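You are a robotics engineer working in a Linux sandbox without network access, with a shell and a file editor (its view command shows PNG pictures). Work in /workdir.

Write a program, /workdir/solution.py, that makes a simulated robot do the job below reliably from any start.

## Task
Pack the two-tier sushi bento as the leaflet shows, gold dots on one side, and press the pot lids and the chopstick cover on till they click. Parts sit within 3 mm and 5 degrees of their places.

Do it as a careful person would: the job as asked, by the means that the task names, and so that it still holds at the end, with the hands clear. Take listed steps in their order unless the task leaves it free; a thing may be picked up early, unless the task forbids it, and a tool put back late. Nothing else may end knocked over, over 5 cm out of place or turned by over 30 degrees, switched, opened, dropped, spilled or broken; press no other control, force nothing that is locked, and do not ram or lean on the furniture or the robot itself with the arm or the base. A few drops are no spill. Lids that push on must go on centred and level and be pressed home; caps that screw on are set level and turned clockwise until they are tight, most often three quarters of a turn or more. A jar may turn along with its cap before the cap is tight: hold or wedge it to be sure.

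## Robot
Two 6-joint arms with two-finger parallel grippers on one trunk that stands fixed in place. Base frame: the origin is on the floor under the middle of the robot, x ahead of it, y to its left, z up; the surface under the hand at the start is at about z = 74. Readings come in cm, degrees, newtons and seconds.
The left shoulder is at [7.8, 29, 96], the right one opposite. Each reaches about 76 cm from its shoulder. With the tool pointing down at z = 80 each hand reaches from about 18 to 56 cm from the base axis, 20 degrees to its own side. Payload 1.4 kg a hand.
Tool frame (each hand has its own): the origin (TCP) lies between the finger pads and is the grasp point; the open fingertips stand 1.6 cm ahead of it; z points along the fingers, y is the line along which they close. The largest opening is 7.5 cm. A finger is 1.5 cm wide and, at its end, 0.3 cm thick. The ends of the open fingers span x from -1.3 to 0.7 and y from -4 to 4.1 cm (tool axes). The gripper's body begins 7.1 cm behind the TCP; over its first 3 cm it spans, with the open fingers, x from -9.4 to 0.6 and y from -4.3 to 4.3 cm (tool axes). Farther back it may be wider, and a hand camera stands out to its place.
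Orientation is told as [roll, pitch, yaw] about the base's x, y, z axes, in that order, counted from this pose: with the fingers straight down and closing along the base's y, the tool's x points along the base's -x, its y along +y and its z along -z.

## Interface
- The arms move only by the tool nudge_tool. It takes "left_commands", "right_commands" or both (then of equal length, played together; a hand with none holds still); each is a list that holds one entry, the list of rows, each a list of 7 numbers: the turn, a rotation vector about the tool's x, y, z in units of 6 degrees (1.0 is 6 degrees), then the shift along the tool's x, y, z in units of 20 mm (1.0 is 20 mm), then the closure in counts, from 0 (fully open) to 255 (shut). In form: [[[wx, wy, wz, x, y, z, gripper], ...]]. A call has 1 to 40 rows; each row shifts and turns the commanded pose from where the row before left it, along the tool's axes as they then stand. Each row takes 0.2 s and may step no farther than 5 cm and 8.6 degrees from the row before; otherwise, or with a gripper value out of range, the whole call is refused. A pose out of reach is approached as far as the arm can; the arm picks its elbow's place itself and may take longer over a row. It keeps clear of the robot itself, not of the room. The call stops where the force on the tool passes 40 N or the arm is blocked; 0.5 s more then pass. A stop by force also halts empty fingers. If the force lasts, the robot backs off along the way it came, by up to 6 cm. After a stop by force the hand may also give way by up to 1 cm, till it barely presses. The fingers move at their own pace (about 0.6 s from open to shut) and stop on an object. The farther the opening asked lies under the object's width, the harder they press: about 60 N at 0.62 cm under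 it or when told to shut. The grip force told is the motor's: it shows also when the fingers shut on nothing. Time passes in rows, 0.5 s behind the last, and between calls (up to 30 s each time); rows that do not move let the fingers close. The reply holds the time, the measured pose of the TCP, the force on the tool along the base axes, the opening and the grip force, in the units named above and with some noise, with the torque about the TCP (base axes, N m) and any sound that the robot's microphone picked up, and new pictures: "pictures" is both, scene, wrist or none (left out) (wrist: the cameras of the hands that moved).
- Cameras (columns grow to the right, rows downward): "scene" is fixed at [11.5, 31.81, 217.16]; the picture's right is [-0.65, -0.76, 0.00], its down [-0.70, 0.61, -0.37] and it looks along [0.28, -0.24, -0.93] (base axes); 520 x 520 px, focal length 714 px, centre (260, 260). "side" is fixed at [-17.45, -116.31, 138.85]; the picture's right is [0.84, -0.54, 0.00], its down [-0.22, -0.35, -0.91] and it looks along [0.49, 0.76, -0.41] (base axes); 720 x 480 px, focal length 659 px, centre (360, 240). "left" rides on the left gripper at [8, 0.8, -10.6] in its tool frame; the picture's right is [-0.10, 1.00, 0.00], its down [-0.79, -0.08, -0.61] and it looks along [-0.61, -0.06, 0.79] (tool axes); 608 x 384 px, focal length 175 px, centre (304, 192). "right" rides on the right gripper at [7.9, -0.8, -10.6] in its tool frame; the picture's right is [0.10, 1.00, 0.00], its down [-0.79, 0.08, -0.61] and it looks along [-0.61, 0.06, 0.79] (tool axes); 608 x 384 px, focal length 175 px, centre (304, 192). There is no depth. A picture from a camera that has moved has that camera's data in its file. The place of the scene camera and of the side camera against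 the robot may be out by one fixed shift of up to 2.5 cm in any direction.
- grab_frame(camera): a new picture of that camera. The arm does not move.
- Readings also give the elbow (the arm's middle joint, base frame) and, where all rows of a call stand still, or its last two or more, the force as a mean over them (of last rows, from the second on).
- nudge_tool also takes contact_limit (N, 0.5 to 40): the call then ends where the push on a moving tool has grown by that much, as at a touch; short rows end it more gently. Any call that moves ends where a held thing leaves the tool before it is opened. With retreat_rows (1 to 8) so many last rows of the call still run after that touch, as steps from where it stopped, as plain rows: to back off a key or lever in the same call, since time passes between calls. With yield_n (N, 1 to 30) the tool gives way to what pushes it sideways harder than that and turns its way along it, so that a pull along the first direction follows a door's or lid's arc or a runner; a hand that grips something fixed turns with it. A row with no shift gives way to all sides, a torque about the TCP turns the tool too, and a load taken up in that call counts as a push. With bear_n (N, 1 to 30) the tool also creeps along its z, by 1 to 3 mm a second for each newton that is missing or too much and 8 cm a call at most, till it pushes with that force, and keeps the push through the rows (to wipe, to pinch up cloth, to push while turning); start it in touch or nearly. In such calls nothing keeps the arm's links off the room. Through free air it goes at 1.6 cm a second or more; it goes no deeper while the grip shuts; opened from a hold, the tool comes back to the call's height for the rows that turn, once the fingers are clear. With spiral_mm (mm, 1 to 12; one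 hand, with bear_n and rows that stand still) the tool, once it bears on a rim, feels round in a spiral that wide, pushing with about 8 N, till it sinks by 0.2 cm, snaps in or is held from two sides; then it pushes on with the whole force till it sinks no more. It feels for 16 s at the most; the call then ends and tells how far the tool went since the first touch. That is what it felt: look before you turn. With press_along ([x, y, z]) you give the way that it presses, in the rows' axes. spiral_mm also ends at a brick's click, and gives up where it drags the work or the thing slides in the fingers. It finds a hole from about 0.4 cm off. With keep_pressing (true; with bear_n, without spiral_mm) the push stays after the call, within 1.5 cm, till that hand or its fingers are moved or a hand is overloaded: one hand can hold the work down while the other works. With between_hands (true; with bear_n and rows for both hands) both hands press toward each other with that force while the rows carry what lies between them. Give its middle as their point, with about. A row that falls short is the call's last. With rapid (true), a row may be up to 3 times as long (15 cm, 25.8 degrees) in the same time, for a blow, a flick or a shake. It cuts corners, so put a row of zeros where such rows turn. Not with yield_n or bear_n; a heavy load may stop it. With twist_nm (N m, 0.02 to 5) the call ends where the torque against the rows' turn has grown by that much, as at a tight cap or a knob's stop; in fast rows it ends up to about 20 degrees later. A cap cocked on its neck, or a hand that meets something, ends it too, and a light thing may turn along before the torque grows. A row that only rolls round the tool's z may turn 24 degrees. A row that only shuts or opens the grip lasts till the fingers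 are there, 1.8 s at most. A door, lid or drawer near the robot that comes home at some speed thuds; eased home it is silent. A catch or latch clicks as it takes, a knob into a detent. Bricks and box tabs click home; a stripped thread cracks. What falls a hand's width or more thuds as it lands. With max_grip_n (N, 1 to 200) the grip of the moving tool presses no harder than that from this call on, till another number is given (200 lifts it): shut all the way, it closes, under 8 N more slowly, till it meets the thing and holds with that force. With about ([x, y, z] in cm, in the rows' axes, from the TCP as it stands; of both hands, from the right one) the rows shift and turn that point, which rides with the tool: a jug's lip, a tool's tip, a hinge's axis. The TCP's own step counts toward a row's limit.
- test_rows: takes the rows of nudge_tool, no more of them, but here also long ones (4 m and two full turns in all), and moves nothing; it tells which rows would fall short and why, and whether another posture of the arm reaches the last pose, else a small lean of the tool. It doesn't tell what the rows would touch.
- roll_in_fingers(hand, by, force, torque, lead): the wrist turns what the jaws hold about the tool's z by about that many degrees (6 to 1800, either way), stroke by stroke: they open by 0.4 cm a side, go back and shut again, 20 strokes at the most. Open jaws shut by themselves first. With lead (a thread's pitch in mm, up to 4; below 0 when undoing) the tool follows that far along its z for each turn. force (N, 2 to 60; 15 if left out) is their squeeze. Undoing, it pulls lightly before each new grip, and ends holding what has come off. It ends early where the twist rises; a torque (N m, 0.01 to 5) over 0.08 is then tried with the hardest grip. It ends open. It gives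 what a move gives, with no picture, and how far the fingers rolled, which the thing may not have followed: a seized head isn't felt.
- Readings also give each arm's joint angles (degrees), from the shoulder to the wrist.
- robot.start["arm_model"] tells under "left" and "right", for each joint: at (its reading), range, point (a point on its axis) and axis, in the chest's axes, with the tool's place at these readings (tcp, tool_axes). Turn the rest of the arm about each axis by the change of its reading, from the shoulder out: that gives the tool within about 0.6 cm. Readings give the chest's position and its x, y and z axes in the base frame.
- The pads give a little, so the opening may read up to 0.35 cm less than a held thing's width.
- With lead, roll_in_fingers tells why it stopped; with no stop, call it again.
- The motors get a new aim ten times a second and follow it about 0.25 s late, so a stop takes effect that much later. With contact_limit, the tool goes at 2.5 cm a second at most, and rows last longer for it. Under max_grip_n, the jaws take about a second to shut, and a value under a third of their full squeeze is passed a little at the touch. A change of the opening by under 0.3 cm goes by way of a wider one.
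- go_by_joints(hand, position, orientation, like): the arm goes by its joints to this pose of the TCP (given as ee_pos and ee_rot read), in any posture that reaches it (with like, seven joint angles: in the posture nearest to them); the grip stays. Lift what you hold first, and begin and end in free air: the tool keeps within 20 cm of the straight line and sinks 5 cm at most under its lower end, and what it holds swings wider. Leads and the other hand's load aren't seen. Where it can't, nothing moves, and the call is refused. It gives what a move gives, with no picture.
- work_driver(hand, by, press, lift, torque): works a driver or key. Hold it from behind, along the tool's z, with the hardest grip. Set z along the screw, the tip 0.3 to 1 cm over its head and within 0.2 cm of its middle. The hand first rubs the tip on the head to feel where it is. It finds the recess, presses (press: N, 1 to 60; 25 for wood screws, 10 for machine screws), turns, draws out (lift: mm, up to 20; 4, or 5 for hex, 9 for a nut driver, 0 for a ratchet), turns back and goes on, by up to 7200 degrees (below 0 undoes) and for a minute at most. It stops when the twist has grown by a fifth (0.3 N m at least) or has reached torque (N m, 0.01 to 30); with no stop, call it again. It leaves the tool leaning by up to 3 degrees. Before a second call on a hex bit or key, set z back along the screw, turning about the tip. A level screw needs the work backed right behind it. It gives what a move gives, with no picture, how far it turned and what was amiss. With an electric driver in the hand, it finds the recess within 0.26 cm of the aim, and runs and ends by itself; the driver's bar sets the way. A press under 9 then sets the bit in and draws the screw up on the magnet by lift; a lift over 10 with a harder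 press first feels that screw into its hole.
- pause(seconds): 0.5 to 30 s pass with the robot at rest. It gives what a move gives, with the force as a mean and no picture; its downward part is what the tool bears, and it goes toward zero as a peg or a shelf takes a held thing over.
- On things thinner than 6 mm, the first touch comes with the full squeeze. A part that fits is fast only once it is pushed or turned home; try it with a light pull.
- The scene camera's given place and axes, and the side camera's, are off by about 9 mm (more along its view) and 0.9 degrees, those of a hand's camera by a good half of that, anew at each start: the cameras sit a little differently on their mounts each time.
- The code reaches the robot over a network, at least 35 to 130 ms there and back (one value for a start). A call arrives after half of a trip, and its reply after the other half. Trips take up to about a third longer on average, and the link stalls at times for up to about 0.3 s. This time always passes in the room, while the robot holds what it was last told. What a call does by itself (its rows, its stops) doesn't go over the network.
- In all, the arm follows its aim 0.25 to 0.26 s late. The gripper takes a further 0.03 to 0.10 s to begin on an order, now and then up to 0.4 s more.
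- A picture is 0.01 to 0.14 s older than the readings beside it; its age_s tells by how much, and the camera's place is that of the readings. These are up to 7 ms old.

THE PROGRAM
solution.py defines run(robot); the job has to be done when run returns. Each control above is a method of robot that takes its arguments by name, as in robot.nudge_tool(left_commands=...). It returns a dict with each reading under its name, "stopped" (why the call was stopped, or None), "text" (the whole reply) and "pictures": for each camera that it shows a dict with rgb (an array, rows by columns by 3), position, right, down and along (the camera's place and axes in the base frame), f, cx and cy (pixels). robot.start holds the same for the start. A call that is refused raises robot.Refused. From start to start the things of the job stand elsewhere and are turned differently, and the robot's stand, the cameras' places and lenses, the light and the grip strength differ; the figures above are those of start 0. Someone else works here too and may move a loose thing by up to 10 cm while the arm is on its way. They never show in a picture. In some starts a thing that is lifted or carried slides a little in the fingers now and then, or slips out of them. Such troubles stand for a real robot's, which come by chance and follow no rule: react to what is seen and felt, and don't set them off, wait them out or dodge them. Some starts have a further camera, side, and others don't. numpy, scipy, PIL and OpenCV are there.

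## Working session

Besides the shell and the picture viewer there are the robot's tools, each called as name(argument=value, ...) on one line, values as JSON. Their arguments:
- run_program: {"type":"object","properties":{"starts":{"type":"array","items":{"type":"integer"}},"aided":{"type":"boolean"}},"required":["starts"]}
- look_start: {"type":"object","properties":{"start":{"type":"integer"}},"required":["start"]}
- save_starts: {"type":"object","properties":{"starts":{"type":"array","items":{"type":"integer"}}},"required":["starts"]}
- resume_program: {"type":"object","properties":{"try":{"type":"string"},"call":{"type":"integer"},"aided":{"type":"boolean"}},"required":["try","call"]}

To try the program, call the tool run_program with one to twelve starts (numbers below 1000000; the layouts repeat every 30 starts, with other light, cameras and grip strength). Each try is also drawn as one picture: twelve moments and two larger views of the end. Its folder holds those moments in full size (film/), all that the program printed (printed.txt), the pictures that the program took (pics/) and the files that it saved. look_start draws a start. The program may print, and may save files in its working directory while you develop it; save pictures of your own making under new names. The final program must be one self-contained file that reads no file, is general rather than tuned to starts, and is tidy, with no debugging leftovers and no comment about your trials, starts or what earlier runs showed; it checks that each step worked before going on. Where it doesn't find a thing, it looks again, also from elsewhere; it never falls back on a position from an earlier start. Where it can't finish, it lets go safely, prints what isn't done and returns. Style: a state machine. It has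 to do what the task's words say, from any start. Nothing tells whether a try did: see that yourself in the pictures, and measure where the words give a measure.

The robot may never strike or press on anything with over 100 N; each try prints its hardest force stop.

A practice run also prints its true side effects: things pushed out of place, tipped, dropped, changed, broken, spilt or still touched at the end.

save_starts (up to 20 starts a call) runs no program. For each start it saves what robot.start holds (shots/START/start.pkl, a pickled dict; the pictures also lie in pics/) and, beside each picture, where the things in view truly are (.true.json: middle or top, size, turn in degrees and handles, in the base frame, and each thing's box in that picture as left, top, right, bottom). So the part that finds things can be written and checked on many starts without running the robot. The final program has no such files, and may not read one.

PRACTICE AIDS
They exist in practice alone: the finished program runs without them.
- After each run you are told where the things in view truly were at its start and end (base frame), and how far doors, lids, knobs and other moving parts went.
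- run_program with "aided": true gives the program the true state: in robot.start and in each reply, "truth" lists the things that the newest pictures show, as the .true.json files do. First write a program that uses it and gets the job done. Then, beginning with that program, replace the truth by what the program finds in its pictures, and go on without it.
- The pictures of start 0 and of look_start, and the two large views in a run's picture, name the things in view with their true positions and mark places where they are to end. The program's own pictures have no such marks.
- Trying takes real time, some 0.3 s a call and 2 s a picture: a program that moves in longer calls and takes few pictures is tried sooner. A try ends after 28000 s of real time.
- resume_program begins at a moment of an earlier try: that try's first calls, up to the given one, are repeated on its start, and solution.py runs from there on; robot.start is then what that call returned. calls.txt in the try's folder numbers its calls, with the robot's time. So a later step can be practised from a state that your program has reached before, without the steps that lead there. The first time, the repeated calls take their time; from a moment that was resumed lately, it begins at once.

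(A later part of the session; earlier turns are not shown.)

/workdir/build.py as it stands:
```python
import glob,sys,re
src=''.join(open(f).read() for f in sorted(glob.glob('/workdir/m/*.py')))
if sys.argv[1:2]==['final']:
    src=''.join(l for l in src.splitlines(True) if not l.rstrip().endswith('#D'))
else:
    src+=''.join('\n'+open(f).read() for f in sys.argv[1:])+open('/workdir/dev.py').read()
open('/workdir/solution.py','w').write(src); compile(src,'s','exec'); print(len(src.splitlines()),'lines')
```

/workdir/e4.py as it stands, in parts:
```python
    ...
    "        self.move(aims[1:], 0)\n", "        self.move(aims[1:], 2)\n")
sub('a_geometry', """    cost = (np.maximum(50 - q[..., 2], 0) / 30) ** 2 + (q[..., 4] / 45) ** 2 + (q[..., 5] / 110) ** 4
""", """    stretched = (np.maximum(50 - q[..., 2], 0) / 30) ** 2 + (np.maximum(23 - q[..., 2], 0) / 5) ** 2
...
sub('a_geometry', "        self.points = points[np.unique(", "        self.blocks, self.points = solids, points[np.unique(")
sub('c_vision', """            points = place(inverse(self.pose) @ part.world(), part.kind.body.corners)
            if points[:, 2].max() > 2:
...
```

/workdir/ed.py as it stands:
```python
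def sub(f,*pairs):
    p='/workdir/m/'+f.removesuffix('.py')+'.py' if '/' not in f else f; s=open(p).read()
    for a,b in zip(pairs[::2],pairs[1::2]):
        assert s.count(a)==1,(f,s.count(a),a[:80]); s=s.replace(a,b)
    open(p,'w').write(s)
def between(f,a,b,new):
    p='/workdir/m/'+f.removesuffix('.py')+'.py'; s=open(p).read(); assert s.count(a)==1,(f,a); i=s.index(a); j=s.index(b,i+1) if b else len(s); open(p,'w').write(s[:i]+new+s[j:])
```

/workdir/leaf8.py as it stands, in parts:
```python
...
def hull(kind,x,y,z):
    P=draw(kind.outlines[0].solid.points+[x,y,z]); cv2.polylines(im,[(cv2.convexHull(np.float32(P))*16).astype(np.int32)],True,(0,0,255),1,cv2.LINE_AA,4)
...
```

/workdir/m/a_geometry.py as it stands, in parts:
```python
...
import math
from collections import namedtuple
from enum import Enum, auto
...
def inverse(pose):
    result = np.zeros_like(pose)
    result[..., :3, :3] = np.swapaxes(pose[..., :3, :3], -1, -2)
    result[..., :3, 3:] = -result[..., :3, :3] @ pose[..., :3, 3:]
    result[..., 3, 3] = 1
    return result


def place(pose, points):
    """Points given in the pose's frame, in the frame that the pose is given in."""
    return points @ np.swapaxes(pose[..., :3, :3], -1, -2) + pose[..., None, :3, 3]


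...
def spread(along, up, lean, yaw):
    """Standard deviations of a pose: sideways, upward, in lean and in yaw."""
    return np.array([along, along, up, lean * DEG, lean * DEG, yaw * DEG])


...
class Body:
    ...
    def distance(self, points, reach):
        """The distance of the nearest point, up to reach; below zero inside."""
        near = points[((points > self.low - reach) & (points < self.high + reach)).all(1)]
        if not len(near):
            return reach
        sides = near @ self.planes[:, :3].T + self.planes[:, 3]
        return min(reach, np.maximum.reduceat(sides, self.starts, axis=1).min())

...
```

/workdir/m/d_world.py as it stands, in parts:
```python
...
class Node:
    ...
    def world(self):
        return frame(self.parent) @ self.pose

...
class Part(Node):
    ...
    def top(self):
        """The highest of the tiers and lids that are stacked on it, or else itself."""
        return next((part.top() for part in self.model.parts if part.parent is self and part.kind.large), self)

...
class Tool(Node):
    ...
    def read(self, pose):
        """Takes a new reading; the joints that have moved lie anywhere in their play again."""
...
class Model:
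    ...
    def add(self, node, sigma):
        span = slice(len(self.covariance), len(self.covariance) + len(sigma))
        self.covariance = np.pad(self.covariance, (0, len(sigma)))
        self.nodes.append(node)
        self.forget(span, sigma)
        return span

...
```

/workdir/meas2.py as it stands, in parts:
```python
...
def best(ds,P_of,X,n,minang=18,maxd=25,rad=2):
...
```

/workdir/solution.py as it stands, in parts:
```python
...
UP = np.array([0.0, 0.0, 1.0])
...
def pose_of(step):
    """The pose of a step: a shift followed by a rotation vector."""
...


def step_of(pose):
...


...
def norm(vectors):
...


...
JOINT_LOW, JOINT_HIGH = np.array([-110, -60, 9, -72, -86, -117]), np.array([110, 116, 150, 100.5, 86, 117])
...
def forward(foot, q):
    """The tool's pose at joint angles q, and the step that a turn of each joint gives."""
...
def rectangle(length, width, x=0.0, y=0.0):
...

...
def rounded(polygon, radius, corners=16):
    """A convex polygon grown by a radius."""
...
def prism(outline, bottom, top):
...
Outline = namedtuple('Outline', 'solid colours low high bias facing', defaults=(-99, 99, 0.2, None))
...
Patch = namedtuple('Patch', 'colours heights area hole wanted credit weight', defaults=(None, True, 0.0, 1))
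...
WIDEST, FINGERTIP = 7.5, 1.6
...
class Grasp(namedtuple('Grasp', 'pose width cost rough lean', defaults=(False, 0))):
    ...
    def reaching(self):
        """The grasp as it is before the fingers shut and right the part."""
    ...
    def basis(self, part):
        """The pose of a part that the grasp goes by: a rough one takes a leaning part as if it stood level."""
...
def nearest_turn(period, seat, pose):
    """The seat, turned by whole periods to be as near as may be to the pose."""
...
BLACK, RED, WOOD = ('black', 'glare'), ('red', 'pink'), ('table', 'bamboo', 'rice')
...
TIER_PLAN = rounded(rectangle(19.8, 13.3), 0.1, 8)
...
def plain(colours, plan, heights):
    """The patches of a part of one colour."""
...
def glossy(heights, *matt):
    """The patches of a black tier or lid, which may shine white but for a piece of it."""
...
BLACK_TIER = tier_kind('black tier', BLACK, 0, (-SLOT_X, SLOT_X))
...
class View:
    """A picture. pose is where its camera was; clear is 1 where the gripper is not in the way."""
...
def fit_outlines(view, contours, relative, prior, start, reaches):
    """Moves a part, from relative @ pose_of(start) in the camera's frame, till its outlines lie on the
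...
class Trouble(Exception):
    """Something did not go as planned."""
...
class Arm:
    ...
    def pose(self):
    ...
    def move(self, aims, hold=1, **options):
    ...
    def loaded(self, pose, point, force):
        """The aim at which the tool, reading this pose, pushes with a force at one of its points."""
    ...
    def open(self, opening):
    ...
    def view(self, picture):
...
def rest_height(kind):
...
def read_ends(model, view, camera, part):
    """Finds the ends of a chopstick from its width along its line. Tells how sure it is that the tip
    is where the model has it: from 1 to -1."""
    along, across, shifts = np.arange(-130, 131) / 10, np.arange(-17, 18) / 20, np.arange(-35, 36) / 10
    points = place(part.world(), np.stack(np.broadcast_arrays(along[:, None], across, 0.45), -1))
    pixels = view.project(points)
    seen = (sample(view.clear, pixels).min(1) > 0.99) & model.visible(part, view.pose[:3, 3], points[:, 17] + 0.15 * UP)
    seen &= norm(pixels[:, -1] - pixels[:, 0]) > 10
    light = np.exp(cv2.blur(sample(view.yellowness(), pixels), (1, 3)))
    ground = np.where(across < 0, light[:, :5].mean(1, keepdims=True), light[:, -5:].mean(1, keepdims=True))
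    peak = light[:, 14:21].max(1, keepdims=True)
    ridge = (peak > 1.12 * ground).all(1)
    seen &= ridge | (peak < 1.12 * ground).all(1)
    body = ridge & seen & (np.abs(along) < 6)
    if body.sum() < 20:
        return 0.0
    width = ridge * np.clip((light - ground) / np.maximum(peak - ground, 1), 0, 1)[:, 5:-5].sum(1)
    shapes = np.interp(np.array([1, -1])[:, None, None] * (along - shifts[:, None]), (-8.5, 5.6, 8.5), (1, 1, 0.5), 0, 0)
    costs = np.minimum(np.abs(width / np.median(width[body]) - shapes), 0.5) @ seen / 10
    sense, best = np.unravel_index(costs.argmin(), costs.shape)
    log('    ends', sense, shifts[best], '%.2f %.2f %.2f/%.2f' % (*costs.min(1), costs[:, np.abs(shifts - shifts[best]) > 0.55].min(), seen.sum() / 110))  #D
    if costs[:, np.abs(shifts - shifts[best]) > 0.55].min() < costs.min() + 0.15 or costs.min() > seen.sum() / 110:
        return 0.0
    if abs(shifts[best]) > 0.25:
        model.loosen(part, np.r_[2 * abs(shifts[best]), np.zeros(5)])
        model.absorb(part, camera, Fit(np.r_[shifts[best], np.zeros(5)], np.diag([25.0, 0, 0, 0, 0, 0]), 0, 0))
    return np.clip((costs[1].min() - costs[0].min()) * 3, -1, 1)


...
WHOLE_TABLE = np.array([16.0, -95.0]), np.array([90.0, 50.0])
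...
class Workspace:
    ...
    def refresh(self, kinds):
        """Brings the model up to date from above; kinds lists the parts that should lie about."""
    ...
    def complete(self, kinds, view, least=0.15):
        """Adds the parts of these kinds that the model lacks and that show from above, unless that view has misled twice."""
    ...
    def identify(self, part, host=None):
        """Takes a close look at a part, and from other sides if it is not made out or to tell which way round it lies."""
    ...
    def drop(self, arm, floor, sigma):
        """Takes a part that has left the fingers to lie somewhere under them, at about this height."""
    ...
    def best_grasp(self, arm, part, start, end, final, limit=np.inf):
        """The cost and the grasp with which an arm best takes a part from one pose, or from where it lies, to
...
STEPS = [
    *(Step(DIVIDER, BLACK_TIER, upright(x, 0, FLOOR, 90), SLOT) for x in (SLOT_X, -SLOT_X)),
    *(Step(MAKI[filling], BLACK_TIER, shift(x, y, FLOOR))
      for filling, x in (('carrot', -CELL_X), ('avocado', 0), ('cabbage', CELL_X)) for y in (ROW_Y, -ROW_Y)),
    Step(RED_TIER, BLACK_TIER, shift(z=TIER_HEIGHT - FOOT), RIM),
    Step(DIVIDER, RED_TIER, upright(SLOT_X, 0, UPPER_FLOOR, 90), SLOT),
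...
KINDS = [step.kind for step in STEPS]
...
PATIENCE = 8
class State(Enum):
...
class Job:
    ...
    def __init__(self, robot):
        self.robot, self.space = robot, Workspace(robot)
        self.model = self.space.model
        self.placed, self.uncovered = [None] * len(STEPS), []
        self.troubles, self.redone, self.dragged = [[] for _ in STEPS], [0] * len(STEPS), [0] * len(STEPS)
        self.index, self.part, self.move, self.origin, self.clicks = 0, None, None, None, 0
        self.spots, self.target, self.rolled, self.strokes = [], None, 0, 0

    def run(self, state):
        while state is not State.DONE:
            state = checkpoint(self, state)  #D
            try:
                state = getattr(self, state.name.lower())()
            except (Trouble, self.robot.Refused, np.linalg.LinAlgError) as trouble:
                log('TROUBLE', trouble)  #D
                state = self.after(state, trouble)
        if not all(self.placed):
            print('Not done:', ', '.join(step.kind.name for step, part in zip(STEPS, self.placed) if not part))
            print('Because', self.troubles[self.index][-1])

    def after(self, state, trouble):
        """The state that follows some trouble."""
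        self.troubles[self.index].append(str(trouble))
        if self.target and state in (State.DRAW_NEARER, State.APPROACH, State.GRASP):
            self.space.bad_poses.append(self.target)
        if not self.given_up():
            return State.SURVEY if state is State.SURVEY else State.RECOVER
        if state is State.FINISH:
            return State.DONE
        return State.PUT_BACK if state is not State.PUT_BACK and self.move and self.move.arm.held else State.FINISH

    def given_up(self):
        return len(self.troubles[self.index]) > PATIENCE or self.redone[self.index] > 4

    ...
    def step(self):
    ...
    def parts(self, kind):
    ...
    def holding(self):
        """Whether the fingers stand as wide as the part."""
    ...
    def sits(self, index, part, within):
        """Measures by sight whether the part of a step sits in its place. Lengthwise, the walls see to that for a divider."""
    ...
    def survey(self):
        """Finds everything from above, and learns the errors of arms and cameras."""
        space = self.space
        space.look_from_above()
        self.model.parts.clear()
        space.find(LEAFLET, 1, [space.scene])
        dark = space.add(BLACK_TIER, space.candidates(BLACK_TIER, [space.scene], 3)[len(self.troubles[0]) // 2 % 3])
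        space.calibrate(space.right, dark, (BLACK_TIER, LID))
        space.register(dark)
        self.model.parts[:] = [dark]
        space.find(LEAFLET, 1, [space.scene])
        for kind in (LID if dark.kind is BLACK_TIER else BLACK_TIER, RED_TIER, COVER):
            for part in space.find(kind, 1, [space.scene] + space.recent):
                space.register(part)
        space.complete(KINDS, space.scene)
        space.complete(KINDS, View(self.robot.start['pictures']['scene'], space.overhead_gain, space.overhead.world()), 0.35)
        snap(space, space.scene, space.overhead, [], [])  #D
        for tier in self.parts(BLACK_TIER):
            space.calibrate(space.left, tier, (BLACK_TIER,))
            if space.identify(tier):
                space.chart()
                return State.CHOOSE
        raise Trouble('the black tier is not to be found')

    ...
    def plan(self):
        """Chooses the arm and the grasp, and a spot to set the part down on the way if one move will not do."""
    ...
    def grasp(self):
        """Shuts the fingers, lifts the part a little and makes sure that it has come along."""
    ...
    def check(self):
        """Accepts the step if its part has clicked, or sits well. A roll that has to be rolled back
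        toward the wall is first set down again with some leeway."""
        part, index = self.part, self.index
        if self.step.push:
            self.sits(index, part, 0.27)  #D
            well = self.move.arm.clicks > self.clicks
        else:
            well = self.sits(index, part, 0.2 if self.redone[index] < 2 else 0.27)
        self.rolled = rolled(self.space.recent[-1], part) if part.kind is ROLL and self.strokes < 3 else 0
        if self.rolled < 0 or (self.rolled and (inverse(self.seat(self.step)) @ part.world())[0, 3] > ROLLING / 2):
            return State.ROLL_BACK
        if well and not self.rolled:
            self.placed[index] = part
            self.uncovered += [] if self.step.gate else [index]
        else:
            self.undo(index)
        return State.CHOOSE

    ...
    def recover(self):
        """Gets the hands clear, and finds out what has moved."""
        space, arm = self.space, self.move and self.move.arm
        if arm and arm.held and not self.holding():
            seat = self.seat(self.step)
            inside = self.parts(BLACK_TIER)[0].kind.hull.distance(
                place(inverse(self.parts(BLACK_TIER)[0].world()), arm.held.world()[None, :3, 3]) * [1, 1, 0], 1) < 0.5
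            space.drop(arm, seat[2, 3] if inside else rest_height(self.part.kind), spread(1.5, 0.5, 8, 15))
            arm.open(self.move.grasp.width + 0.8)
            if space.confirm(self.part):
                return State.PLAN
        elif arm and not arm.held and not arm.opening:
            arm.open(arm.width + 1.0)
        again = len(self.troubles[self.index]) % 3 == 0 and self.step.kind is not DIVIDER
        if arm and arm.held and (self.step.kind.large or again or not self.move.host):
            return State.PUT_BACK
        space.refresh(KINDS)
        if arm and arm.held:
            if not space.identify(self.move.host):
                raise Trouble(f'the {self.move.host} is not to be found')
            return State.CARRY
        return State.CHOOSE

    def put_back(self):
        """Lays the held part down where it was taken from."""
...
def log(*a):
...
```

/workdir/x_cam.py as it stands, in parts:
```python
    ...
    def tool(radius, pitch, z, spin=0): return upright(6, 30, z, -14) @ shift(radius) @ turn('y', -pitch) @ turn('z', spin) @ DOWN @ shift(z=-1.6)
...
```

```bash
cd /workdir && cat > /tmp/e1.py <<'EOF'
from ed import *
sub('h_task', """        space.refresh(KINDS)
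        if arm and arm.held:
            if not space.identify(self.move.host):
                raise Trouble(f'the {self.move.host} is not to be found')
            return State.CARRY
        return State.CHOOSE
""", """        space.refresh(KINDS)
        if not (arm and arm.held):
            space.identify(tier.top())
            return State.CHOOSE
        if not space.identify(self.move.host):
            raise Trouble(f'the {self.move.host} is not to be found')
        return State.CARRY
""", """        space, arm = self.space, self.move and self.move.arm
        if arm and arm.held and not self.holding():
            seat = self.seat(self.step)
            inside = self.parts(BLACK_TIER)[0].kind.hull.distance(
                place(inverse(self.parts(BLACK_TIER)[0].world()), arm.held.world()[None, :3, 3]) * [1, 1, 0], 1) < 0.5
            space.drop(arm, seat[2, 3] if inside else rest_height(self.part.kind), spread(1.5, 0.5, 8, 15))
""", """        space, arm, tier = self.space, self.move and self.move.arm, self.parts(BLACK_TIER)[0]
        if arm and arm.held and not self.holding():
            under = place(inverse(tier.world()), arm.held.world()[None, :3, 3]) * [1, 1, 0]
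            inside = tier.kind.hull.distance(under, 1) < 0.5
            floor = self.seat(self.step)[2, 3] if inside else rest_height(self.part.kind)
            space.drop(arm, floor, spread(1.5, 0.5, 8, 15))
""", """        self.troubles[self.index].append(str(trouble))
""", """        print(f'Trouble at step {self.index + 1}: {trouble}')
        self.troubles[self.index] += 1
""", """            print('Because', self.troubles[self.index][-1])
""", "", "return len(self.troubles[self.index]) > PATIENCE", "return self.troubles[self.index] > PATIENCE",
"again = len(self.troubles[self.index]) % 3 == 0", "again = self.troubles[self.index] % 3 == 0",
"[len(self.troubles[0]) // 2 % 3]", "[self.troubles[0] // 2 % 3]",
"self.troubles, self.redone, self.dragged = [[] for _ in STEPS], [0] * len(STEPS), [0] * len(STEPS)", "self.troubles, self.redone, self.dragged = Counter(), Counter(), Counter()")
sub('a_geometry', "from collections import namedtuple", "from collections import Counter, namedtuple")
EOF
python /tmp/e1.py; cat m/a_geometry.py m/d_world.py; python build.py final; python - <<'EOF'
import re,ast,collections
s=open('/workdir/solution.py').read(); t=ast.parse(s)
c=collections.Counter(re.findall(r'[A-Za-z_]\w*',s))
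names=set()
for n in ast.walk(t):
    if isinstance(n,(ast.FunctionDef,ast.ClassDef)): names.add(n.name)
    if isinstance(n,ast.Name) and isinstance(n.ctx,ast.Store): names.add(n.id)
    if isinstance(n,ast.Attribute) and isinstance(n.ctx,ast.Store): names.add(n.attr)
    if isinstance(n,ast.alias): names.add(n.asname or n.name)
print('once',[n for n in names if c[n]<2])
for f in ast.walk(t):
    if isinstance(f,ast.FunctionDef):
        st={n.id for n in ast.walk(f) if isinstance(n,ast.Name) and isinstance(n.ctx,ast.Store)}|{a.arg for a in f.args.args}
        lo={n.id for n in ast.walk(f) if isinstance(n,ast.Name) and isinstance(n.ctx,ast.Load)}
        u=st-lo-{'_','self'}
        if u: print(f.name,u)
print(collections.Counter(min(len(l)//10*10,140) for l in s.splitlines() if len(l)>=120))
EOF
```

```text
"""Packs the two-tier sushi bento as the leaflet shows.

The program keeps a model of the table: every part has a pose with an uncertainty, and so have the
arms' joint errors and the cameras' mounts. Each picture corrects that model through the outlines of
the parts. A state machine takes the leaflet's steps in order; for each one it looks, plans a grasp,
carries the part, aligns it by sight, sets it in and checks the result.

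Lengths are in cm and angles in degrees, but for rotation vectors, which are in radians.
"""
import copy
import math
from collections import Counter, namedtuple
from enum import Enum, auto
from functools import lru_cache
from heapq import heappop, heappush
from itertools import product

import cv2
import numpy as np
from scipy.spatial import ConvexHull
from scipy.spatial.transform import Rotation

TABLE = 74.0
DEG = math.pi / 180
UP = np.array([0.0, 0.0, 1.0])


# ---------------------------------------------------------------------------------------- poses

def shift(x=0.0, y=0.0, z=0.0):
    pose = np.eye(4)
    pose[:3, 3] = x, y, z
    return pose


def turn(axis, degrees):
    """The pose that turns about 'x', 'y' or 'z'; an array of angles gives an array of poses."""
    angle = np.radians(degrees)
    i, j = {'x': (1, 2), 'y': (2, 0), 'z': (0, 1)}[axis]
    pose = np.tile(np.eye(4), np.shape(angle) + (1, 1))
    pose[..., i, i] = pose[..., j, j] = np.cos(angle)
    pose[..., j, i] = np.sin(angle)
    pose[..., i, j] = -np.sin(angle)
    return pose


def upright(x, y, z, yaw=0.0):
    return shift(x, y, z) @ turn('z', yaw)


def pose_of(step):
    """The pose of a step: a shift followed by a rotation vector."""
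    pose = shift(*step[:3])
    pose[:3, :3] = cv2.Rodrigues(np.array(step[3:], float))[0]
    return pose


def step_of(pose):
    return np.r_[pose[:3, 3], Rotation.from_matrix(pose[:3, :3]).as_rotvec()]


def inverse(pose):
    result = np.zeros_like(pose)
    result[..., :3, :3] = np.swapaxes(pose[..., :3, :3], -1, -2)
    result[..., :3, 3:] = -result[..., :3, :3] @ pose[..., :3, 3:]
    result[..., 3, 3] = 1
    return result


def place(pose, points):
    """Points given in the pose's frame, in the frame that the pose is given in."""
    return points @ np.swapaxes(pose[..., :3, :3], -1, -2) + pose[..., None, :3, 3]


def adjoint(pose):
    """Carries a small step from the pose's own axes to the outer ones."""
    result = np.zeros((6, 6))
    result[:3, :3] = result[3:, 3:] = pose[:3, :3]
    result[:3, 3:] = np.cross(pose[:3, 3], pose[:3, :3].T).T
    return result


def yaw_of(pose):
    return math.degrees(math.atan2(pose[1, 0] - pose[0, 1], pose[0, 0] + pose[1, 1]))


def lean_of(pose):
    return math.degrees(math.acos(np.clip(pose[2, 2], -1, 1)))


def wrap(angle, period=360):
    return (angle + period / 2) % period - period / 2


def norm(vectors):
    return np.linalg.norm(vectors, axis=-1)


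def spread(along, up, lean, yaw):
    """Standard deviations of a pose: sideways, upward, in lean and in yaw."""
    return np.array([along, along, up, lean * DEG, lean * DEG, yaw * DEG])


# ----------------------------------------------------------------------------------- kinematics

DOWN = turn('y', 180)
SHOULDER_OUT, SHOULDER_HEIGHT = 2.0, 96.0
UPPER_ARM, FOREARM, WRIST = 26.4, 25.224, 7.39
HAND = np.array([4.4, 0.0, 16.64])
JOINT_LOW, JOINT_HIGH = np.array([-110, -60, 9, -72, -86, -117]), np.array([110, 116, 150, 100.5, 86, 117])
JOINT_SPARE = np.array([0, 2, 4, 2, 5, 5])
JOINT_STIFFNESS = np.array([140, 140, 140, 25, 17, 17])  # N cm for each degree
JOINT_FRICTION = np.array([0, 0.4, 0.2, 0.25, 0.15, 0.1])  # degrees by which a moving joint trails


def forward(foot, q):
    """The tool's pose at joint angles q, and the step that a turn of each joint gives."""
    links = [(shift(*foot, SHOULDER_HEIGHT), 'z', q[0]), (shift(SHOULDER_OUT), 'y', q[1]),
             (shift(z=UPPER_ARM), 'y', q[2]), (shift(z=FOREARM), 'y', q[3]),
             (shift(z=WRIST) @ DOWN, 'x', q[4]), (np.eye(4), 'z', q[5])]
    pose, twists = np.eye(4), []
    for link, axis, angle in links:
        pose = pose @ link @ turn(axis, angle)
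        direction = pose[:3, 'xyz'.index(axis)]
        twists.append(np.r_[np.cross(pose[:3, 3], direction), direction])
    return pose @ DOWN @ shift(*HAND), np.array(twists).T


def backward(foot, pose):
    """The joint angles for a pose of the tool, or for an array of poses; out of reach, the arm points toward it."""
    wrist = pose[..., :3, 3] - pose[..., :3, :3] @ HAND
    dx, dy = wrist[..., 0] - foot[0], wrist[..., 1] - foot[1]
    azimuth = np.degrees(np.arctan2(dy, dx))
    local = turn('z', -azimuth) @ pose
    tilt = np.degrees(np.arctan2(local[..., 0, 2], -local[..., 2, 2]))
    side = np.degrees(np.arcsin(np.clip(local[..., 1, 2], -1, 1)))
    rest = turn('x', -side) @ turn('y', tilt) @ local @ DOWN
    spin = np.degrees(np.arctan2(rest[..., 1, 0], rest[..., 0, 0]))
    out = np.hypot(dx, dy) - SHOULDER_OUT - WRIST * np.sin(tilt * DEG)
    up = wrist[..., 2] - SHOULDER_HEIGHT + WRIST * np.cos(tilt * DEG)
    bend = (out ** 2 + up ** 2 - UPPER_ARM ** 2 - FOREARM ** 2) / (2 * UPPER_ARM * FOREARM)
    elbow = np.arccos(np.clip(bend, -1, math.cos(JOINT_LOW[2] * DEG)))
    shoulder = np.arctan2(out, up) - np.arctan2(FOREARM * np.sin(elbow), UPPER_ARM + FOREARM * np.cos(elbow))
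    return np.stack([azimuth, shoulder / DEG, elbow / DEG, 180 - tilt - (shoulder + elbow) / DEG, side, spin], -1)


def within_range(q):
    return np.clip(q, JOINT_LOW + JOINT_SPARE * [0, 0.5, 0, 0.5, 0.5, 0.5], JOINT_HIGH - JOINT_SPARE / 2)


def strain(q):
    """How awkward joint angles are: infinite near their limits."""
    stretched = (np.maximum(50 - q[..., 2], 0) / 30) ** 2 + (np.maximum(27 - q[..., 2], 0) / 4) ** 2
    cost = stretched + (q[..., 4] / 45) ** 2 + (q[..., 5] / 110) ** 4
    return np.where(((q > JOINT_LOW + JOINT_SPARE) & (q < JOINT_HIGH - JOINT_SPARE)).all(-1), cost, np.inf)


# --------------------------------------------------------------------------------------- solids

class Solid:
    """The convex hull of some points."""

    def __init__(self, points):
        hull = ConvexHull(points)
        self.points = hull.points[hull.vertices]
        self.centre = self.points.mean(0)
        self.planes = np.unique(hull.equations.round(5) + 0.0, axis=0)
        edges = [(np.delete(corners, k), face, other)
                 for face, corners in enumerate(hull.simplices) for k, other in enumerate(hull.neighbors[face])
                 if face < other and hull.equations[face, :3] @ hull.equations[other, :3] < 0.99999]
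        self.edges = np.array([hull.points[ends] for ends, _, _ in edges])
        self.sides = np.array([hull.equations[[face, other]] for _, face, other in edges])

    def silhouette(self, eye):
        facing = self.sides[..., :3] @ eye + self.sides[..., 3] > 0
        return self.edges[facing[:, 0] != facing[:, 1]]

    def hides(self, eye, points, margin):
        """Which of the points it covers, seen from the eye."""
        start = self.planes[:, :3] @ eye + self.planes[:, 3] - margin
        slope = (points - eye) @ self.planes[:, :3].T
        crossing = -start / np.where(np.abs(slope) < 1e-9, 1e-9, slope)
        enter = np.where(slope < 0, crossing, 0).max(1)
        return enter < np.where(slope < 0, 1, crossing).min(1).clip(max=1)


class Body:
    """Several solids as one, with points along their edges."""

    def __init__(self, solids):
        edges = np.vstack([solid.edges for solid in solids])
        points = np.vstack([np.linspace(a, b, 2 + int(norm(b - a) / 0.4)) for a, b in edges])
        self.blocks, self.points = solids, points[np.unique((points / 0.15).round(), axis=0, return_index=True)[1]]
        self.corners = np.vstack([solid.points for solid in solids])
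        self.planes = np.vstack([solid.planes for solid in solids])
        self.starts = np.cumsum([0] + [len(solid.planes) for solid in solids[:-1]])
        self.low, self.high = self.corners.min(0), self.corners.max(0)

    def distance(self, points, reach):
        """The distance of the nearest point, up to reach; below zero inside."""
        near = points[((points > self.low - reach) & (points < self.high + reach)).all(1)]
        if not len(near):
            return reach
        sides = near @ self.planes[:, :3].T + self.planes[:, 3]
        return min(reach, np.maximum.reduceat(sides, self.starts, axis=1).min())

    def gap(self, other, relative, reach):
        """The gap, up to reach, to another body that has this pose in the body's frame."""
        corners = place(relative, other.corners)
        if (corners.min(0) > self.high + reach).any() or (corners.max(0) < self.low - reach).any():
            return reach
        return min(self.distance(place(relative, other.points), reach),
                   other.distance(place(inverse(relative), self.points), reach))


def rectangle(length, width, x=0.0, y=0.0):
    return np.array([[-1, -1], [1, -1], [1, 1], [-1, 1]]) * [length / 2, width / 2] + [x, y]


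def circle(radius, x=0.0, y=0.0, corners=24):
    angle = np.arange(corners) * 2 * math.pi / corners
    return np.c_[np.cos(angle), np.sin(angle)] * radius * (1 + 3.3 / corners ** 2) + [x, y]


def rounded(polygon, radius, corners=16):
    """A convex polygon grown by a radius."""
    points = (np.asarray(polygon)[:, None] + circle(radius, corners=corners)).reshape(-1, 2)
    return points[ConvexHull(points).vertices]


def layers(*levels):
    """The solid through outlines at several heights."""
    return Solid(np.vstack([np.c_[outline, np.full(len(outline), z)] for outline, z in levels]))


def prism(outline, bottom, top):
    return layers((outline, bottom), (outline, top))


def box(xs, ys, zs):
    return Solid(np.array([[x, y, z] for x in xs for y in ys for z in zs], float))


def moved(solid, pose):
    return Solid(place(pose, solid.points))


# ------------------------------------------------------------------------------ the world model

def frame(node):
    return node.world() if node else np.eye(4)


class Node:
    """Something with an uncertain pose in the frame of its parent."""

    def __init__(self, model, parent, pose, sigma):
        self.model, self.parent, self.pose = model, parent, pose
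        self.span = model.add(self, sigma)

    def world(self):
        return frame(self.parent) @ self.pose

    def jacobian(self):
        """The step, in the world's axes, that each unknown of the model gives this node."""
        result = self.parent.jacobian() if self.parent else np.zeros((6, len(self.model.covariance)))
        result[:, self.span] += self.own_jacobian()
        return result

    def own_jacobian(self):
        return adjoint(self.world())

    def correct(self, change):
        self.pose = self.pose @ pose_of(change)

    def put(self, parent, pose, sigma):
        """Forgets what was known, and takes this pose in the world, fixed to this parent."""
        self.parent = parent
        self.pose = inverse(frame(parent)) @ pose
        self.model.forget(self.span, sigma)


class Part(Node):
    def __init__(self, model, kind, pose, sigma):
        super().__init__(model, None, pose, sigma)
        self.kind, self.facing = kind, 0.0
        model.parts.append(self)

    def __str__(self):
        return self.kind.name

    def base(self):
        """The lowest part of the stack that it belongs to."""
        return self.parent.base() if isinstance(self.parent, Part) else self

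    def family(self):
        """The part with all that rides on it."""
        return [self] + [each for part in self.model.parts if part.parent is self for each in part.family()]

    def top(self):
        """The highest of the tiers and lids that are stacked on it, or else itself."""
        return next((part.top() for part in self.model.parts if part.parent is self and part.kind.large), self)

    def spin(self, degrees):
        """Turns its own axes about their z."""
        self.pose = self.pose @ turn('z', degrees)
        change, covariance = adjoint(turn('z', -degrees)), self.model.covariance
        covariance[self.span] = change @ covariance[self.span]
        covariance[:, self.span] = covariance[:, self.span] @ change.T

    def align(self, pose):
        """Turns its own axes by whole periods, to be as near as may be to those of a pose."""
        self.spin(yaw_of(inverse(self.world()) @ nearest_turn(self.kind.period, self.world(), pose)))


class Tool(Node):
    """A hand's true pose. Its joints are off by a fixed amount, by sag and by their play, yet the
    fingertips are read nearly right in the middle of the arm's range."""

    OFFSET = [0.1, 1, 1, 3.5, 3, 5]
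    SAG = [0.4, 0.4, 0.4, 0.4]
    PLAY = [0.3, 0.15, 0.15, 0.2, 0.2, 0.3]

    def __init__(self, model, foot):
        stand = Node(model, None, shift(*foot, SHOULDER_HEIGHT), spread(1.5, 0.7, 0.8, 1.2))
        super().__init__(model, stand, np.eye(4), self.OFFSET + self.SAG + self.PLAY)
        self.foot, self.errors = foot, np.zeros(self.span.stop - self.span.start)
        self.reading = self.angles = self.twists = None
        self.read(shift(foot[0] + 35, foot[1], TABLE + 6) @ DOWN)
        model.absorb(self, None, Fit(np.zeros(6), np.diag([10.0] * 3 + [0.0] * 3), 0, 0))

    def mixing(self, q):
        """How the errors add up at the joints."""
        forearm, hand = np.sin(np.cumsum(q[1:4])[1:] * DEG)
        levers = [np.sin(q[1] * DEG) + forearm - 1.4, 2 * (forearm - 0.9), 2 * hand, 2 * np.sin(q[4] * DEG)]
        return np.c_[np.eye(6), np.eye(6)[:, 1:5] * levers, np.eye(6)]

    def read(self, pose):
        """Takes a new reading; the joints that have moved lie anywhere in their play again."""
        angles = backward(self.foot, pose)
        travel = np.full(6, 99.0) if self.angles is None else np.abs(angles - self.angles)
        kept = np.exp(-travel / 1.0 - travel.max() / 10)
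        self.errors[-6:] *= kept
        self.model.fade(slice(self.span.stop - 6, self.span.stop), kept, self.PLAY)
        self.reading, self.angles = pose, angles
        self.correct(0.0)

    def correct(self, change):
        self.errors += change
        true, twists = forward((0, 0), self.angles + self.mixing(self.angles) @ self.errors)
        lower = shift(z=-SHOULDER_HEIGHT)
        self.pose = lower @ true @ inverse(forward(self.foot, self.angles)[0]) @ self.reading
        self.twists = adjoint(lower) @ twists @ self.mixing(self.angles) * DEG

    def own_jacobian(self):
        return adjoint(self.parent.world()) @ self.twists

    def angles_for(self, poses):
        """About what the joints read with the tool truly at these poses."""
        return backward((0, 0), shift(z=SHOULDER_HEIGHT) @ inverse(self.parent.world()) @ poses) - self.errors[:6]

    def reading_for(self, pose):
        angles = self.angles_for(pose)
        return forward(self.foot, angles - self.mixing(angles)[:, 6:] @ self.errors[6:])[0]

    def pose_at(self, angles):
        true = forward((0, 0), angles + self.mixing(angles) @ self.errors)[0]
        return self.parent.world() @ shift(z=-SHOULDER_HEIGHT) @ true


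class Model:
    """All nodes with their joint covariance: a Kalman filter over poses."""

    def __init__(self):
        self.nodes, self.parts = [], []
        self.covariance = np.zeros((0, 0))

    def add(self, node, sigma):
        span = slice(len(self.covariance), len(self.covariance) + len(sigma))
        self.covariance = np.pad(self.covariance, (0, len(sigma)))
        self.nodes.append(node)
        self.forget(span, sigma)
        return span

    def fade(self, span, kept, sigma):
        self.covariance[span] *= kept[:, None]
        self.covariance[:, span] *= kept
        self.covariance[span, span] += np.diag((1 - kept ** 2) * np.square(sigma))

    def forget(self, span, sigma):
        self.fade(span, np.zeros(len(sigma)), sigma)

    def hand_over(self, node, parent):
        """Fixes a node to another parent, keeping what is known of its pose."""
        pose, jacobian, _ = self.relation(node, parent)
        self.covariance[node.span] = jacobian @ self.covariance
        self.covariance[:, node.span] = self.covariance @ jacobian.T
        node.parent, node.pose = parent, pose

    def loosen(self, node, sigma):
        self.covariance[node.span, node.span] += np.diag(np.square(sigma))

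    def relation(self, node, other):
        """The node's pose in the other's frame, its jacobian in the node's axes and its covariance."""
        pose = node.world()
        jacobian = adjoint(inverse(pose)) @ (node.jacobian() - (other.jacobian() if other else 0))
        return inverse(frame(other)) @ pose, jacobian, jacobian @ self.covariance @ jacobian.T + 1e-9 * np.eye(6)

    def absorb(self, node, other, fit):
        """Corrects all nodes by a fit of this node in the other's frame."""
        relative, jacobian, prior = self.relation(node, other)
        gain = self.covariance @ jacobian.T @ np.linalg.inv(prior)
        target = relative @ pose_of(fit.step)
        for _ in range(2):
            change = gain @ step_of(inverse(node.world()) @ frame(other) @ target)
            for each in self.nodes:
                if change[each.span].any():
                    each.correct(change[each.span])
        self.covariance -= gain @ (prior - np.linalg.inv(np.linalg.inv(prior) + fit.information)) @ gain.T
        self.covariance = (self.covariance + self.covariance.T) / 2

    def visible(self, part, eye, points, poses=None):
        """Which points of a part's outline can be told from the eye: no part is in front of them,
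        and no large one of the same colours behind. poses holds parts that are taken to lie elsewhere."""
        free = np.ones(len(points), bool)
        middle, rays = points.mean(0), (points - eye) / norm(points - eye)[:, None]
        size, sight = norm(points - middle).max(), (middle - eye) / norm(middle - eye)
        for other in self.parts:
            pose = poses[other] if poses and other in poses else other.world()
            if other is part or norm(np.cross(pose[:3, 3] - eye, sight)) > size + other.kind.radius + other.kind.height:
                continue
            alike = (part.kind.large and other.kind.large and other.parent is None and other.family() == [other]
                     and other.kind.patches[0].colours == part.kind.patches[0].colours)
            local = place(inverse(pose), np.vstack([eye, points + rays * (30 if alike else -0.4)]))
            for block in other.kind.blocks:
                free &= ~block.hides(local[0], local[1:], 0.12)
        return free

    def fit(self, view, camera, part, members, start, reaches):
        """Fits the outlines of some parts that move as one with this part."""
        relative, _, prior = self.relation(part, camera)
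        view.pose = camera.world()
        inner = {each: inverse(part.world()) @ each.world() for each in members + part.family()}

        def contours(pose):
            poses = {each: view.pose @ pose @ inner[each] for each in inner}
            for member in members:
                for outline in member.kind.outlines:
                    points, along = outline_points(view, outline, pose @ inner[member])
                    if len(points) > 2:
                        free = self.visible(member, view.pose[:3, 3], place(poses[member], points), poses)
                        if free.any():
                            yield outline, place(inner[member], points[free]), along[free] @ inner[member][:3, :3].T

        return fit_outlines(view, contours, relative, prior, start, reaches)

    def lay_flat(self, part, host, seat):
        """Takes it as known that a part rests level at the height of this seat."""
        step = step_of(inverse(part.world()) @ nearest_turn(0, frame(host) @ seat, part.world()))
        information = np.diag([0, 0, 0.03 ** -2, (0.5 * DEG) ** -2, (0.5 * DEG) ** -2, 0])
        prior = self.relation(part, host)[2]
        step = np.linalg.solve(np.linalg.inv(prior) + information, information @ step)
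        self.absorb(part, host, Fit(step, information, 0, 0))


# ------------------------------------------------------------------------------------ the hands

def finger_edges(width):
    """Points on the edges of both fingers in the tool's frame, and the way along them."""
    points, along = [], []
    for side in (-1, 1):
        for line, sense in ((FINGER_BACK, -side), (FINGER_FACE, side)):
            line = (line + [0, width / 2, 0]) * [1, side, 1]
            for a, b in zip(line, line[1:]):
                count = max(3, int(norm(b - a) / 0.15))
                points += [a + (b - a) * (k + 0.5) / count for k in range(count)]
                along += [(b - a) * sense] * count
    return np.array(points), np.array(along)


def hide_gripper(view, tool, width):
    """Marks the gripper in a hand camera's view; tool is the tool's pose in the camera's frame."""
    mirror = -np.sign(inverse(tool)[1, 3])
    for side in (-1, 1):
        finger = np.vstack([FINGER_BACK, FINGER_FACE, [[0.6, 2.6, -7], [-7, 0.4, -5.5], [-7, 2.6, -7]]])
        for piece in ([0, 1, 3, 4, 5], [1, 2, 5, 6, 7, 8, 9]):
            view.cover(place(tool, (finger[piece] + [0, width / 2, 0]) * [1, side, 1]), 2)
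    view.cover(place(tool, np.array([[0.7, mirror * (y - width / 2), z] for y in (-2.6, 3.6) for z in (-5.6, -8)])), 2)
    view.cover(place(tool, np.array([[0.7, y, z] for y in (-4.6, 4.6) for z in (-6.9, -13)])), 2)


def fit_fingers(model, pictures, gain, camera, width):
    """Finds a hand camera's mount from the fingers, which stay sharp in the mean of its pictures."""
    view = View(dict(pictures[0], rgb=np.mean([picture['rgb'] for picture in pictures], 0)), gain, camera.world())
    light = np.log(cv2.GaussianBlur(view.rgb.mean(2), (0, 0), 1.2) + 15)
    view.maps['finger',] = np.clip((cv2.dilate(light, np.ones((9, 9), np.uint8)) - light) * 5, 0, 1)
    relative, _, prior = model.relation(camera.parent, camera)
    points, along = finger_edges(width)
    seen = place(relative, points[::3])
    normals = np.cross(seen, along[::3] @ relative[:3, :3].T)[:, :2]
    normals *= 3 / norm(normals)[:, None]
    shifts = np.mgrid[-1.2:1.21:0.12, -1.2:1.21:0.12, -2.2:2.21:0.2].reshape(3, -1).T
    pixels = view.pixels(seen + shifts[:, None])
    contrast = np.clip(sample(light, pixels + normals) - sample(light, pixels - normals), -0.3, 0.3).mean(1)
    start = np.r_[shifts[contrast.argmax()] @ relative[:3, :3], 0, 0, 0]
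    fit = fit_outlines(view, lambda pose: [(Outline(None, ('finger',)), points, along)], relative, prior, start, (4, 3, 2, 2))
    if fit.share > 0.5:
        model.absorb(camera.parent, camera, fit)
    return fit.share > 0.5
2496 lines
once ['check', 'carry', 'roll_back', 'finish', '__str__', 'draw_nearer', 'set_down', 'lay_aside', 'inspect', 'release', 'stand_askew', 'choose', 'turn_across', 'locate', 'recover', 'approach', 'survey', 'put_back']
read_ends {'sense'}
Counter({120: 36, 130: 4})
```

```bash
cd /workdir && cat > /tmp/e1.py <<'EOF'
from ed import *
sub('f_sight', "    sense, best = np.unravel_index(costs.argmin(), costs.shape)\n", "    best = costs.min(0).argmin()\n", "log('    ends', sense, ", "log('    ends', ")
sub('h_task', """        if self.step.push:
            self.sits(index, part, 0.27)  #D
            well = self.move.arm.clicks > self.clicks
        else:
            well = self.sits(index, part, 0.2 if self.redone[index] < 2 else 0.27)
""", """        sits = self.sits(index, part, 0.2 if self.redone[index] < 2 else 0.27)
        well = self.move.arm.clicks > self.clicks if self.step.push else sits
""")
EOF
python /tmp/e1.py; python build.py final; awk 'length>122 {print FILENAME": "length": "$0}' solution.py | cut -d' ' -f2-
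```

```text
2494 lines
125:         self.grasps, self.squeeze, self.mark, self.spots = sorted(grasps, key=lambda grasp: grasp.cost), squeeze, mark, spots
129:     return [whole._replace(colours=BLACK + ('white',)), around._replace(weight=3), Patch(BLACK, heights[-1:], *matt, weight=0.4)]
123:         outlines.append(Outline(prism(rounded(rectangle(19.5, 13.0), 0.15, 8), base, top), RED, high=base + 0.1, bias=1.0))
123:     patches = plain(RED, TIER_PLAN, (base, top)) if colours is RED else glossy((base, top), TIER_PLAN, rectangle(19, 12.5))
124:     patches = plain(WOOD, plan, (0.6,)) + [Patch(BLACK, (0.6,), rectangle(16, 0.8, y=y), wanted=False) for y in (-1.3, 1.3)]
131:                 plain(('white',), plan, (1.1,)), pinches(3.9, [0], [(0, 0, 1.3)]), 25, spots=[(x, 0, 1.1) for x in (0.8, 0, -0.6)])
125:                layers((rectangle(1.6, 4.0, 8.3), -9.9), (rectangle(3.4, 4.0, 8.7), -11.3), (rectangle(11, 4.0, 4.5), -13.6))]
125:         inside, outside = (cv2.blur(sample(image, lines), (3, 1)) for image in (view.may_show(colours), view.shows(colours)))
126:     fit = fit_outlines(view, lambda pose: [(Outline(None, ('finger',)), points, along)], relative, prior, start, (4, 3, 2, 2))
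126:         step = step_of(inverse(self.aim) @ forward(self.foot, np.clip(self.tool.angles + self.sag, JOINT_LOW, JOINT_HIGH))[0])
132:             if max(aside, held) > 1.4 or (before - above < stride / 2 and held > 0.7 and forces[-1] > np.median(forces[:-1]) + 2.5):
130:         self.move([self.loaded(start @ pose_of(step * share), FINGERTIP * UP, force * (0.25 * way / norm(way) * (share > 0) - UP))
125:     """From 1 if the mark shows where the part, so turned, would have it, to -1 if it does not; 0 if that is not in sight."""
127:         low, high = WHOLE_TABLE[0] + min(0.7 * kind.radius, kind.plan[:, 1].max() + 2), WHOLE_TABLE[1] - (0, 1.5 * kind.radius)
125:         """Adds the parts of these kinds that the model lacks and that show from above, unless that view has misled twice."""
126:         cost = np.maximum(*(np.abs(norm(grid - foot) - 42) for foot in feet)) + 4 * np.maximum(part.kind.radius + 3 - room, 0)
127:             for at, held, spare in ((grasp.basis(part) if start is None else start, grasp.reaching(), 1.6), (end, grasp, 0.8)):
123:                 total = cost + min(self.best_grasp(arm, part, pose, pose, final, best[0] - cost)[0], 50 - 4 * min(gain, 3))
131:         return nearest_turn(self.part.kind.period, grasp.basis(self.part), self.move.arm.pose() @ inverse(grasp.pose)) @ grasp.pose
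126:         """Measures by sight whether the part of a step sits in its place. Lengthwise, the walls see to that for a divider."""
125:         space.complete(KINDS, View(self.robot.start['pictures']['scene'], space.overhead_gain, space.overhead.world()), 0.35)
129:                 onward = detour + min(space.best_grasp(arm, part, spot, seat, True, self.move.cost + 5)[0] for arm in space.arms)
```

```bash
cd /workdir && cat > /tmp/e1.py <<'EOF'
from ed import *
sub('b_parts', "        self.grasps, self.squeeze, self.mark, self.spots = sorted(grasps, key=lambda grasp: grasp.cost), squeeze, mark, spots\n",
"        self.grasps = sorted(grasps, key=lambda grasp: grasp.cost)\n        self.squeeze, self.mark, self.spots = squeeze, mark, spots\n",
"around._replace(weight=3), Patch(", "around._replace(weight=3),\n            Patch(",
"""        outlines.append(Outline(prism(rounded(rectangle(19.5, 13.0), 0.15, 8), base, top), RED, high=base + 0.1, bias=1.0))
""", """        lower_edge = prism(rounded(rectangle(19.5, 13.0), 0.15, 8), base, top)
        outlines.append(Outline(lower_edge, RED, high=base + 0.1, bias=1.0))
""",
"""    patches = plain(RED, TIER_PLAN, (base, top)) if colours is RED else glossy((base, top), TIER_PLAN, rectangle(19, 12.5))
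""", """    heights = base, top
    patches = plain(RED, TIER_PLAN, heights) if colours is RED else glossy(heights, TIER_PLAN, rectangle(19, 12.5))
""",
"    patches = plain(WOOD, plan, (0.6,)) + [Patch(", "    patches = plain(WOOD, plan, (0.6,))\n    patches += [Patch(",
"[(0, 0, 1.3)]), 25, spots=[", "[(0, 0, 1.3)]), 25,\n                spots=[",
"(rectangle(3.4, 4.0, 8.7), -11.3), (rectangle(11", "(rectangle(3.4, 4.0, 8.7), -11.3),\n                      (rectangle(11")
sub('c_vision', "(3, 1)) for image in (view.may_show", "(3, 1))\n                           for image in (view.may_show")
sub('d_world', "    fit = fit_outlines(view, lambda pose: [(Outline(None, ('finger',)), points, along)], relative,",
"    contours = [(Outline(None, ('finger',)), points, along)]\n    fit = fit_outlines(view, lambda pose: contours, relative,")
sub('e_arm', "        step = step_of(inverse(self.aim) @ forward(self.foot, np.clip(self.tool.angles + self.sag, JOINT_LOW, JOINT_HIGH))[0])\n",
"        angles = np.clip(self.tool.angles + self.sag, JOINT_LOW, JOINT_HIGH)\n        step = step_of(inverse(self.aim) @ forward(self.foot, angles)[0])\n",
"            if max(aside, held) > 1.4 or (before - above < stride / 2 and held > 0.7 and forces[-1] > np.median(forces[:-1]) + 2.5):\n",
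"            stalled = before - above < stride / 2 and held > 0.7 and forces[-1] > np.median(forces[:-1]) + 2.5\n            if stalled or max(aside, held) > 1.4:\n",
"        self.move([self.loaded(start @ pose_of(step * share), FINGERTIP * UP, force * (0.25 * way / norm(way) * (share > 0) - UP))\n",
"        drag = 0.25 * way / norm(way)\n        self.move([self.loaded(start @ pose_of(step * share), FINGERTIP * UP, force * (drag * (share > 0) - UP))\n")
sub('f_sight', "to -1 if it does not; 0 if that is not in sight.", "to -1 if it does not; 0 if out of sight.")
sub('g_space', "        low, high = WHOLE_TABLE[0] + min(0.7 * kind.radius, kind.plan[:, 1].max() + 2), WHOLE_TABLE[1] - (0, 1.5 * kind.radius)\n",
"        low = WHOLE_TABLE[0] + min(0.7 * kind.radius, kind.plan[:, 1].max() + 2)\n        high = WHOLE_TABLE[1] - (0, 1.5 * kind.radius)\n",
"Adds the parts of these kinds that the model lacks and that show from above, unless that view has misled twice.", "Adds the missing parts of these kinds that show from above, unless that view has misled twice.",
"for foot in feet)) + 4 * np.maximum(", "for foot in feet))\n        cost += 4 * np.maximum(",
"            for at, held, spare in ((grasp.basis(part) if start is None else start, grasp.reaching(), 1.6), (end, grasp, 0.8)):\n",
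"            source = grasp.basis(part) if start is None else start\n            for at, held, spare in ((source, grasp.reaching(), 1.6), (end, grasp, 0.8)):\n",
"                total = cost + min(self.best_grasp(arm, part, pose, pose, final, best[0] - cost)[0], 50 - 4 * min(gain, 3))\n",
"                grasping = self.best_grasp(arm, part, pose, pose, final, best[0] - cost)[0]\n                total = cost + min(grasping, 50 - 4 * min(gain, 3))\n")
sub('h_task', "        return nearest_turn(self.part.kind.period, grasp.basis(self.part), self.move.arm.pose() @ inverse(grasp.pose)) @ grasp.pose\n",
"        as_held = self.move.arm.pose() @ inverse(grasp.pose)\n        return nearest_turn(self.part.kind.period, grasp.basis(self.part), as_held) @ grasp.pose\n",
"Measures by sight whether the part of a step sits in its place. Lengthwise, the walls see to that for a divider.", "Measures by sight whether the part of a step sits in its place; the walls fix a divider lengthwise.",
"        space.complete(KINDS, View(self.robot.start['pictures']['scene'], space.overhead_gain, space.overhead.world()), 0.35)\n",
"        first = View(self.robot.start['pictures']['scene'], space.overhead_gain, space.overhead.world())\n        space.complete(KINDS, first, 0.35)\n",
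"                onward = detour + min(space.best_grasp(arm, part, spot, seat, True, self.move.cost + 5)[0] for arm in space.arms)\n",
"                limit = self.move.cost + 5\n                onward = detour + min(space.best_grasp(arm, part, spot, seat, True, limit)[0] for arm in space.arms)\n")
EOF
python /tmp/e1.py; python build.py final; grep -n -E "log\(|snap\(|compare\(|checkpoint|#D|DEV" solution.py | grep -v "np.log" ; grep -n "#" solution.py | grep -v -- "-----" | cut -c1-140; python - <<'EOF'
import ast,builtins,symtable
s=open('/workdir/solution.py').read(); g={}; exec(compile(s,'s','exec'),g)
def walk(t):
    for x in t.get_symbols():
        if x.is_global() and x.is_referenced() and x.get_name() not in g and not hasattr(builtins,x.get_name()): print('undefined',x.get_name(),t.get_name())
    for c in t.get_children(): walk(c)
walk(symtable.symtable(s,'s','exec')); print('ok')
EOF
cp -r m bak/m_1510; cp solution.py bak/final_1510.py
```

```text
2513 lines
112:JOINT_STIFFNESS = np.array([140, 140, 140, 25, 17, 17])  # N cm for each degree
113:JOINT_FRICTION = np.array([0, 0.4, 0.2, 0.25, 0.15, 0.1])  # degrees by which a moving joint trails
250:# An outline is a solid whose silhouette shows these colours inside, between two heights; a picture's
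251:# edges may lie off it by about so many pixels. With facing, it shows to that side only.
253:# A patch is a piece of a part's ground plan, less a hole, that shows these colours at these
254:# heights (or, if not wanted, does not). Out of sight, it counts as much as its credit. The
255:# score of a place is the product of how well the patches agree, each to the power of its weight.
257:# A mark is some points that show these colours, unless the part is turned round; they face this way.
261:# The hand's pitch, and how far it leans aside to keep clear of something as it takes a part.
475:# The edges of a finger as its camera sees them, with y counted outward from the gripping face.
498:# For each colour, in a picture balanced to white paper and to the table's brightness: the mean and
499:# the spread of log brightness, of log red over green and of log green over blue, and how common it is.
1070:# Joint angles at which an arm is out of the overhead camera's view, and out of the other arm's way.
1479:    # Room to move
1554:    # Looking
1644:    # Finding things
1815:    # Holding
1848:    # Planning
1962:# A step puts a part of some kind on its seat in the frame of the host, maybe through a gate: a close fit that begins
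1963:# at some height over the seat and has play in two of x, y and yaw. A part with a push is pressed on till it clicks.
1966:# A move takes a part to a seat; with no host, that is a free spot from where another move can take it on.
1988:# How a divider may stand beside its seat, clear of walls and ribs.
1990:ROLLING = 0.65  # how far the roll goes from one of its flats to the next
2105:    # States
undefined pitch top
undefined lean top
undefined side top
undefined filling top
undefined step top
undefined yaw top
undefined self top
ok
```

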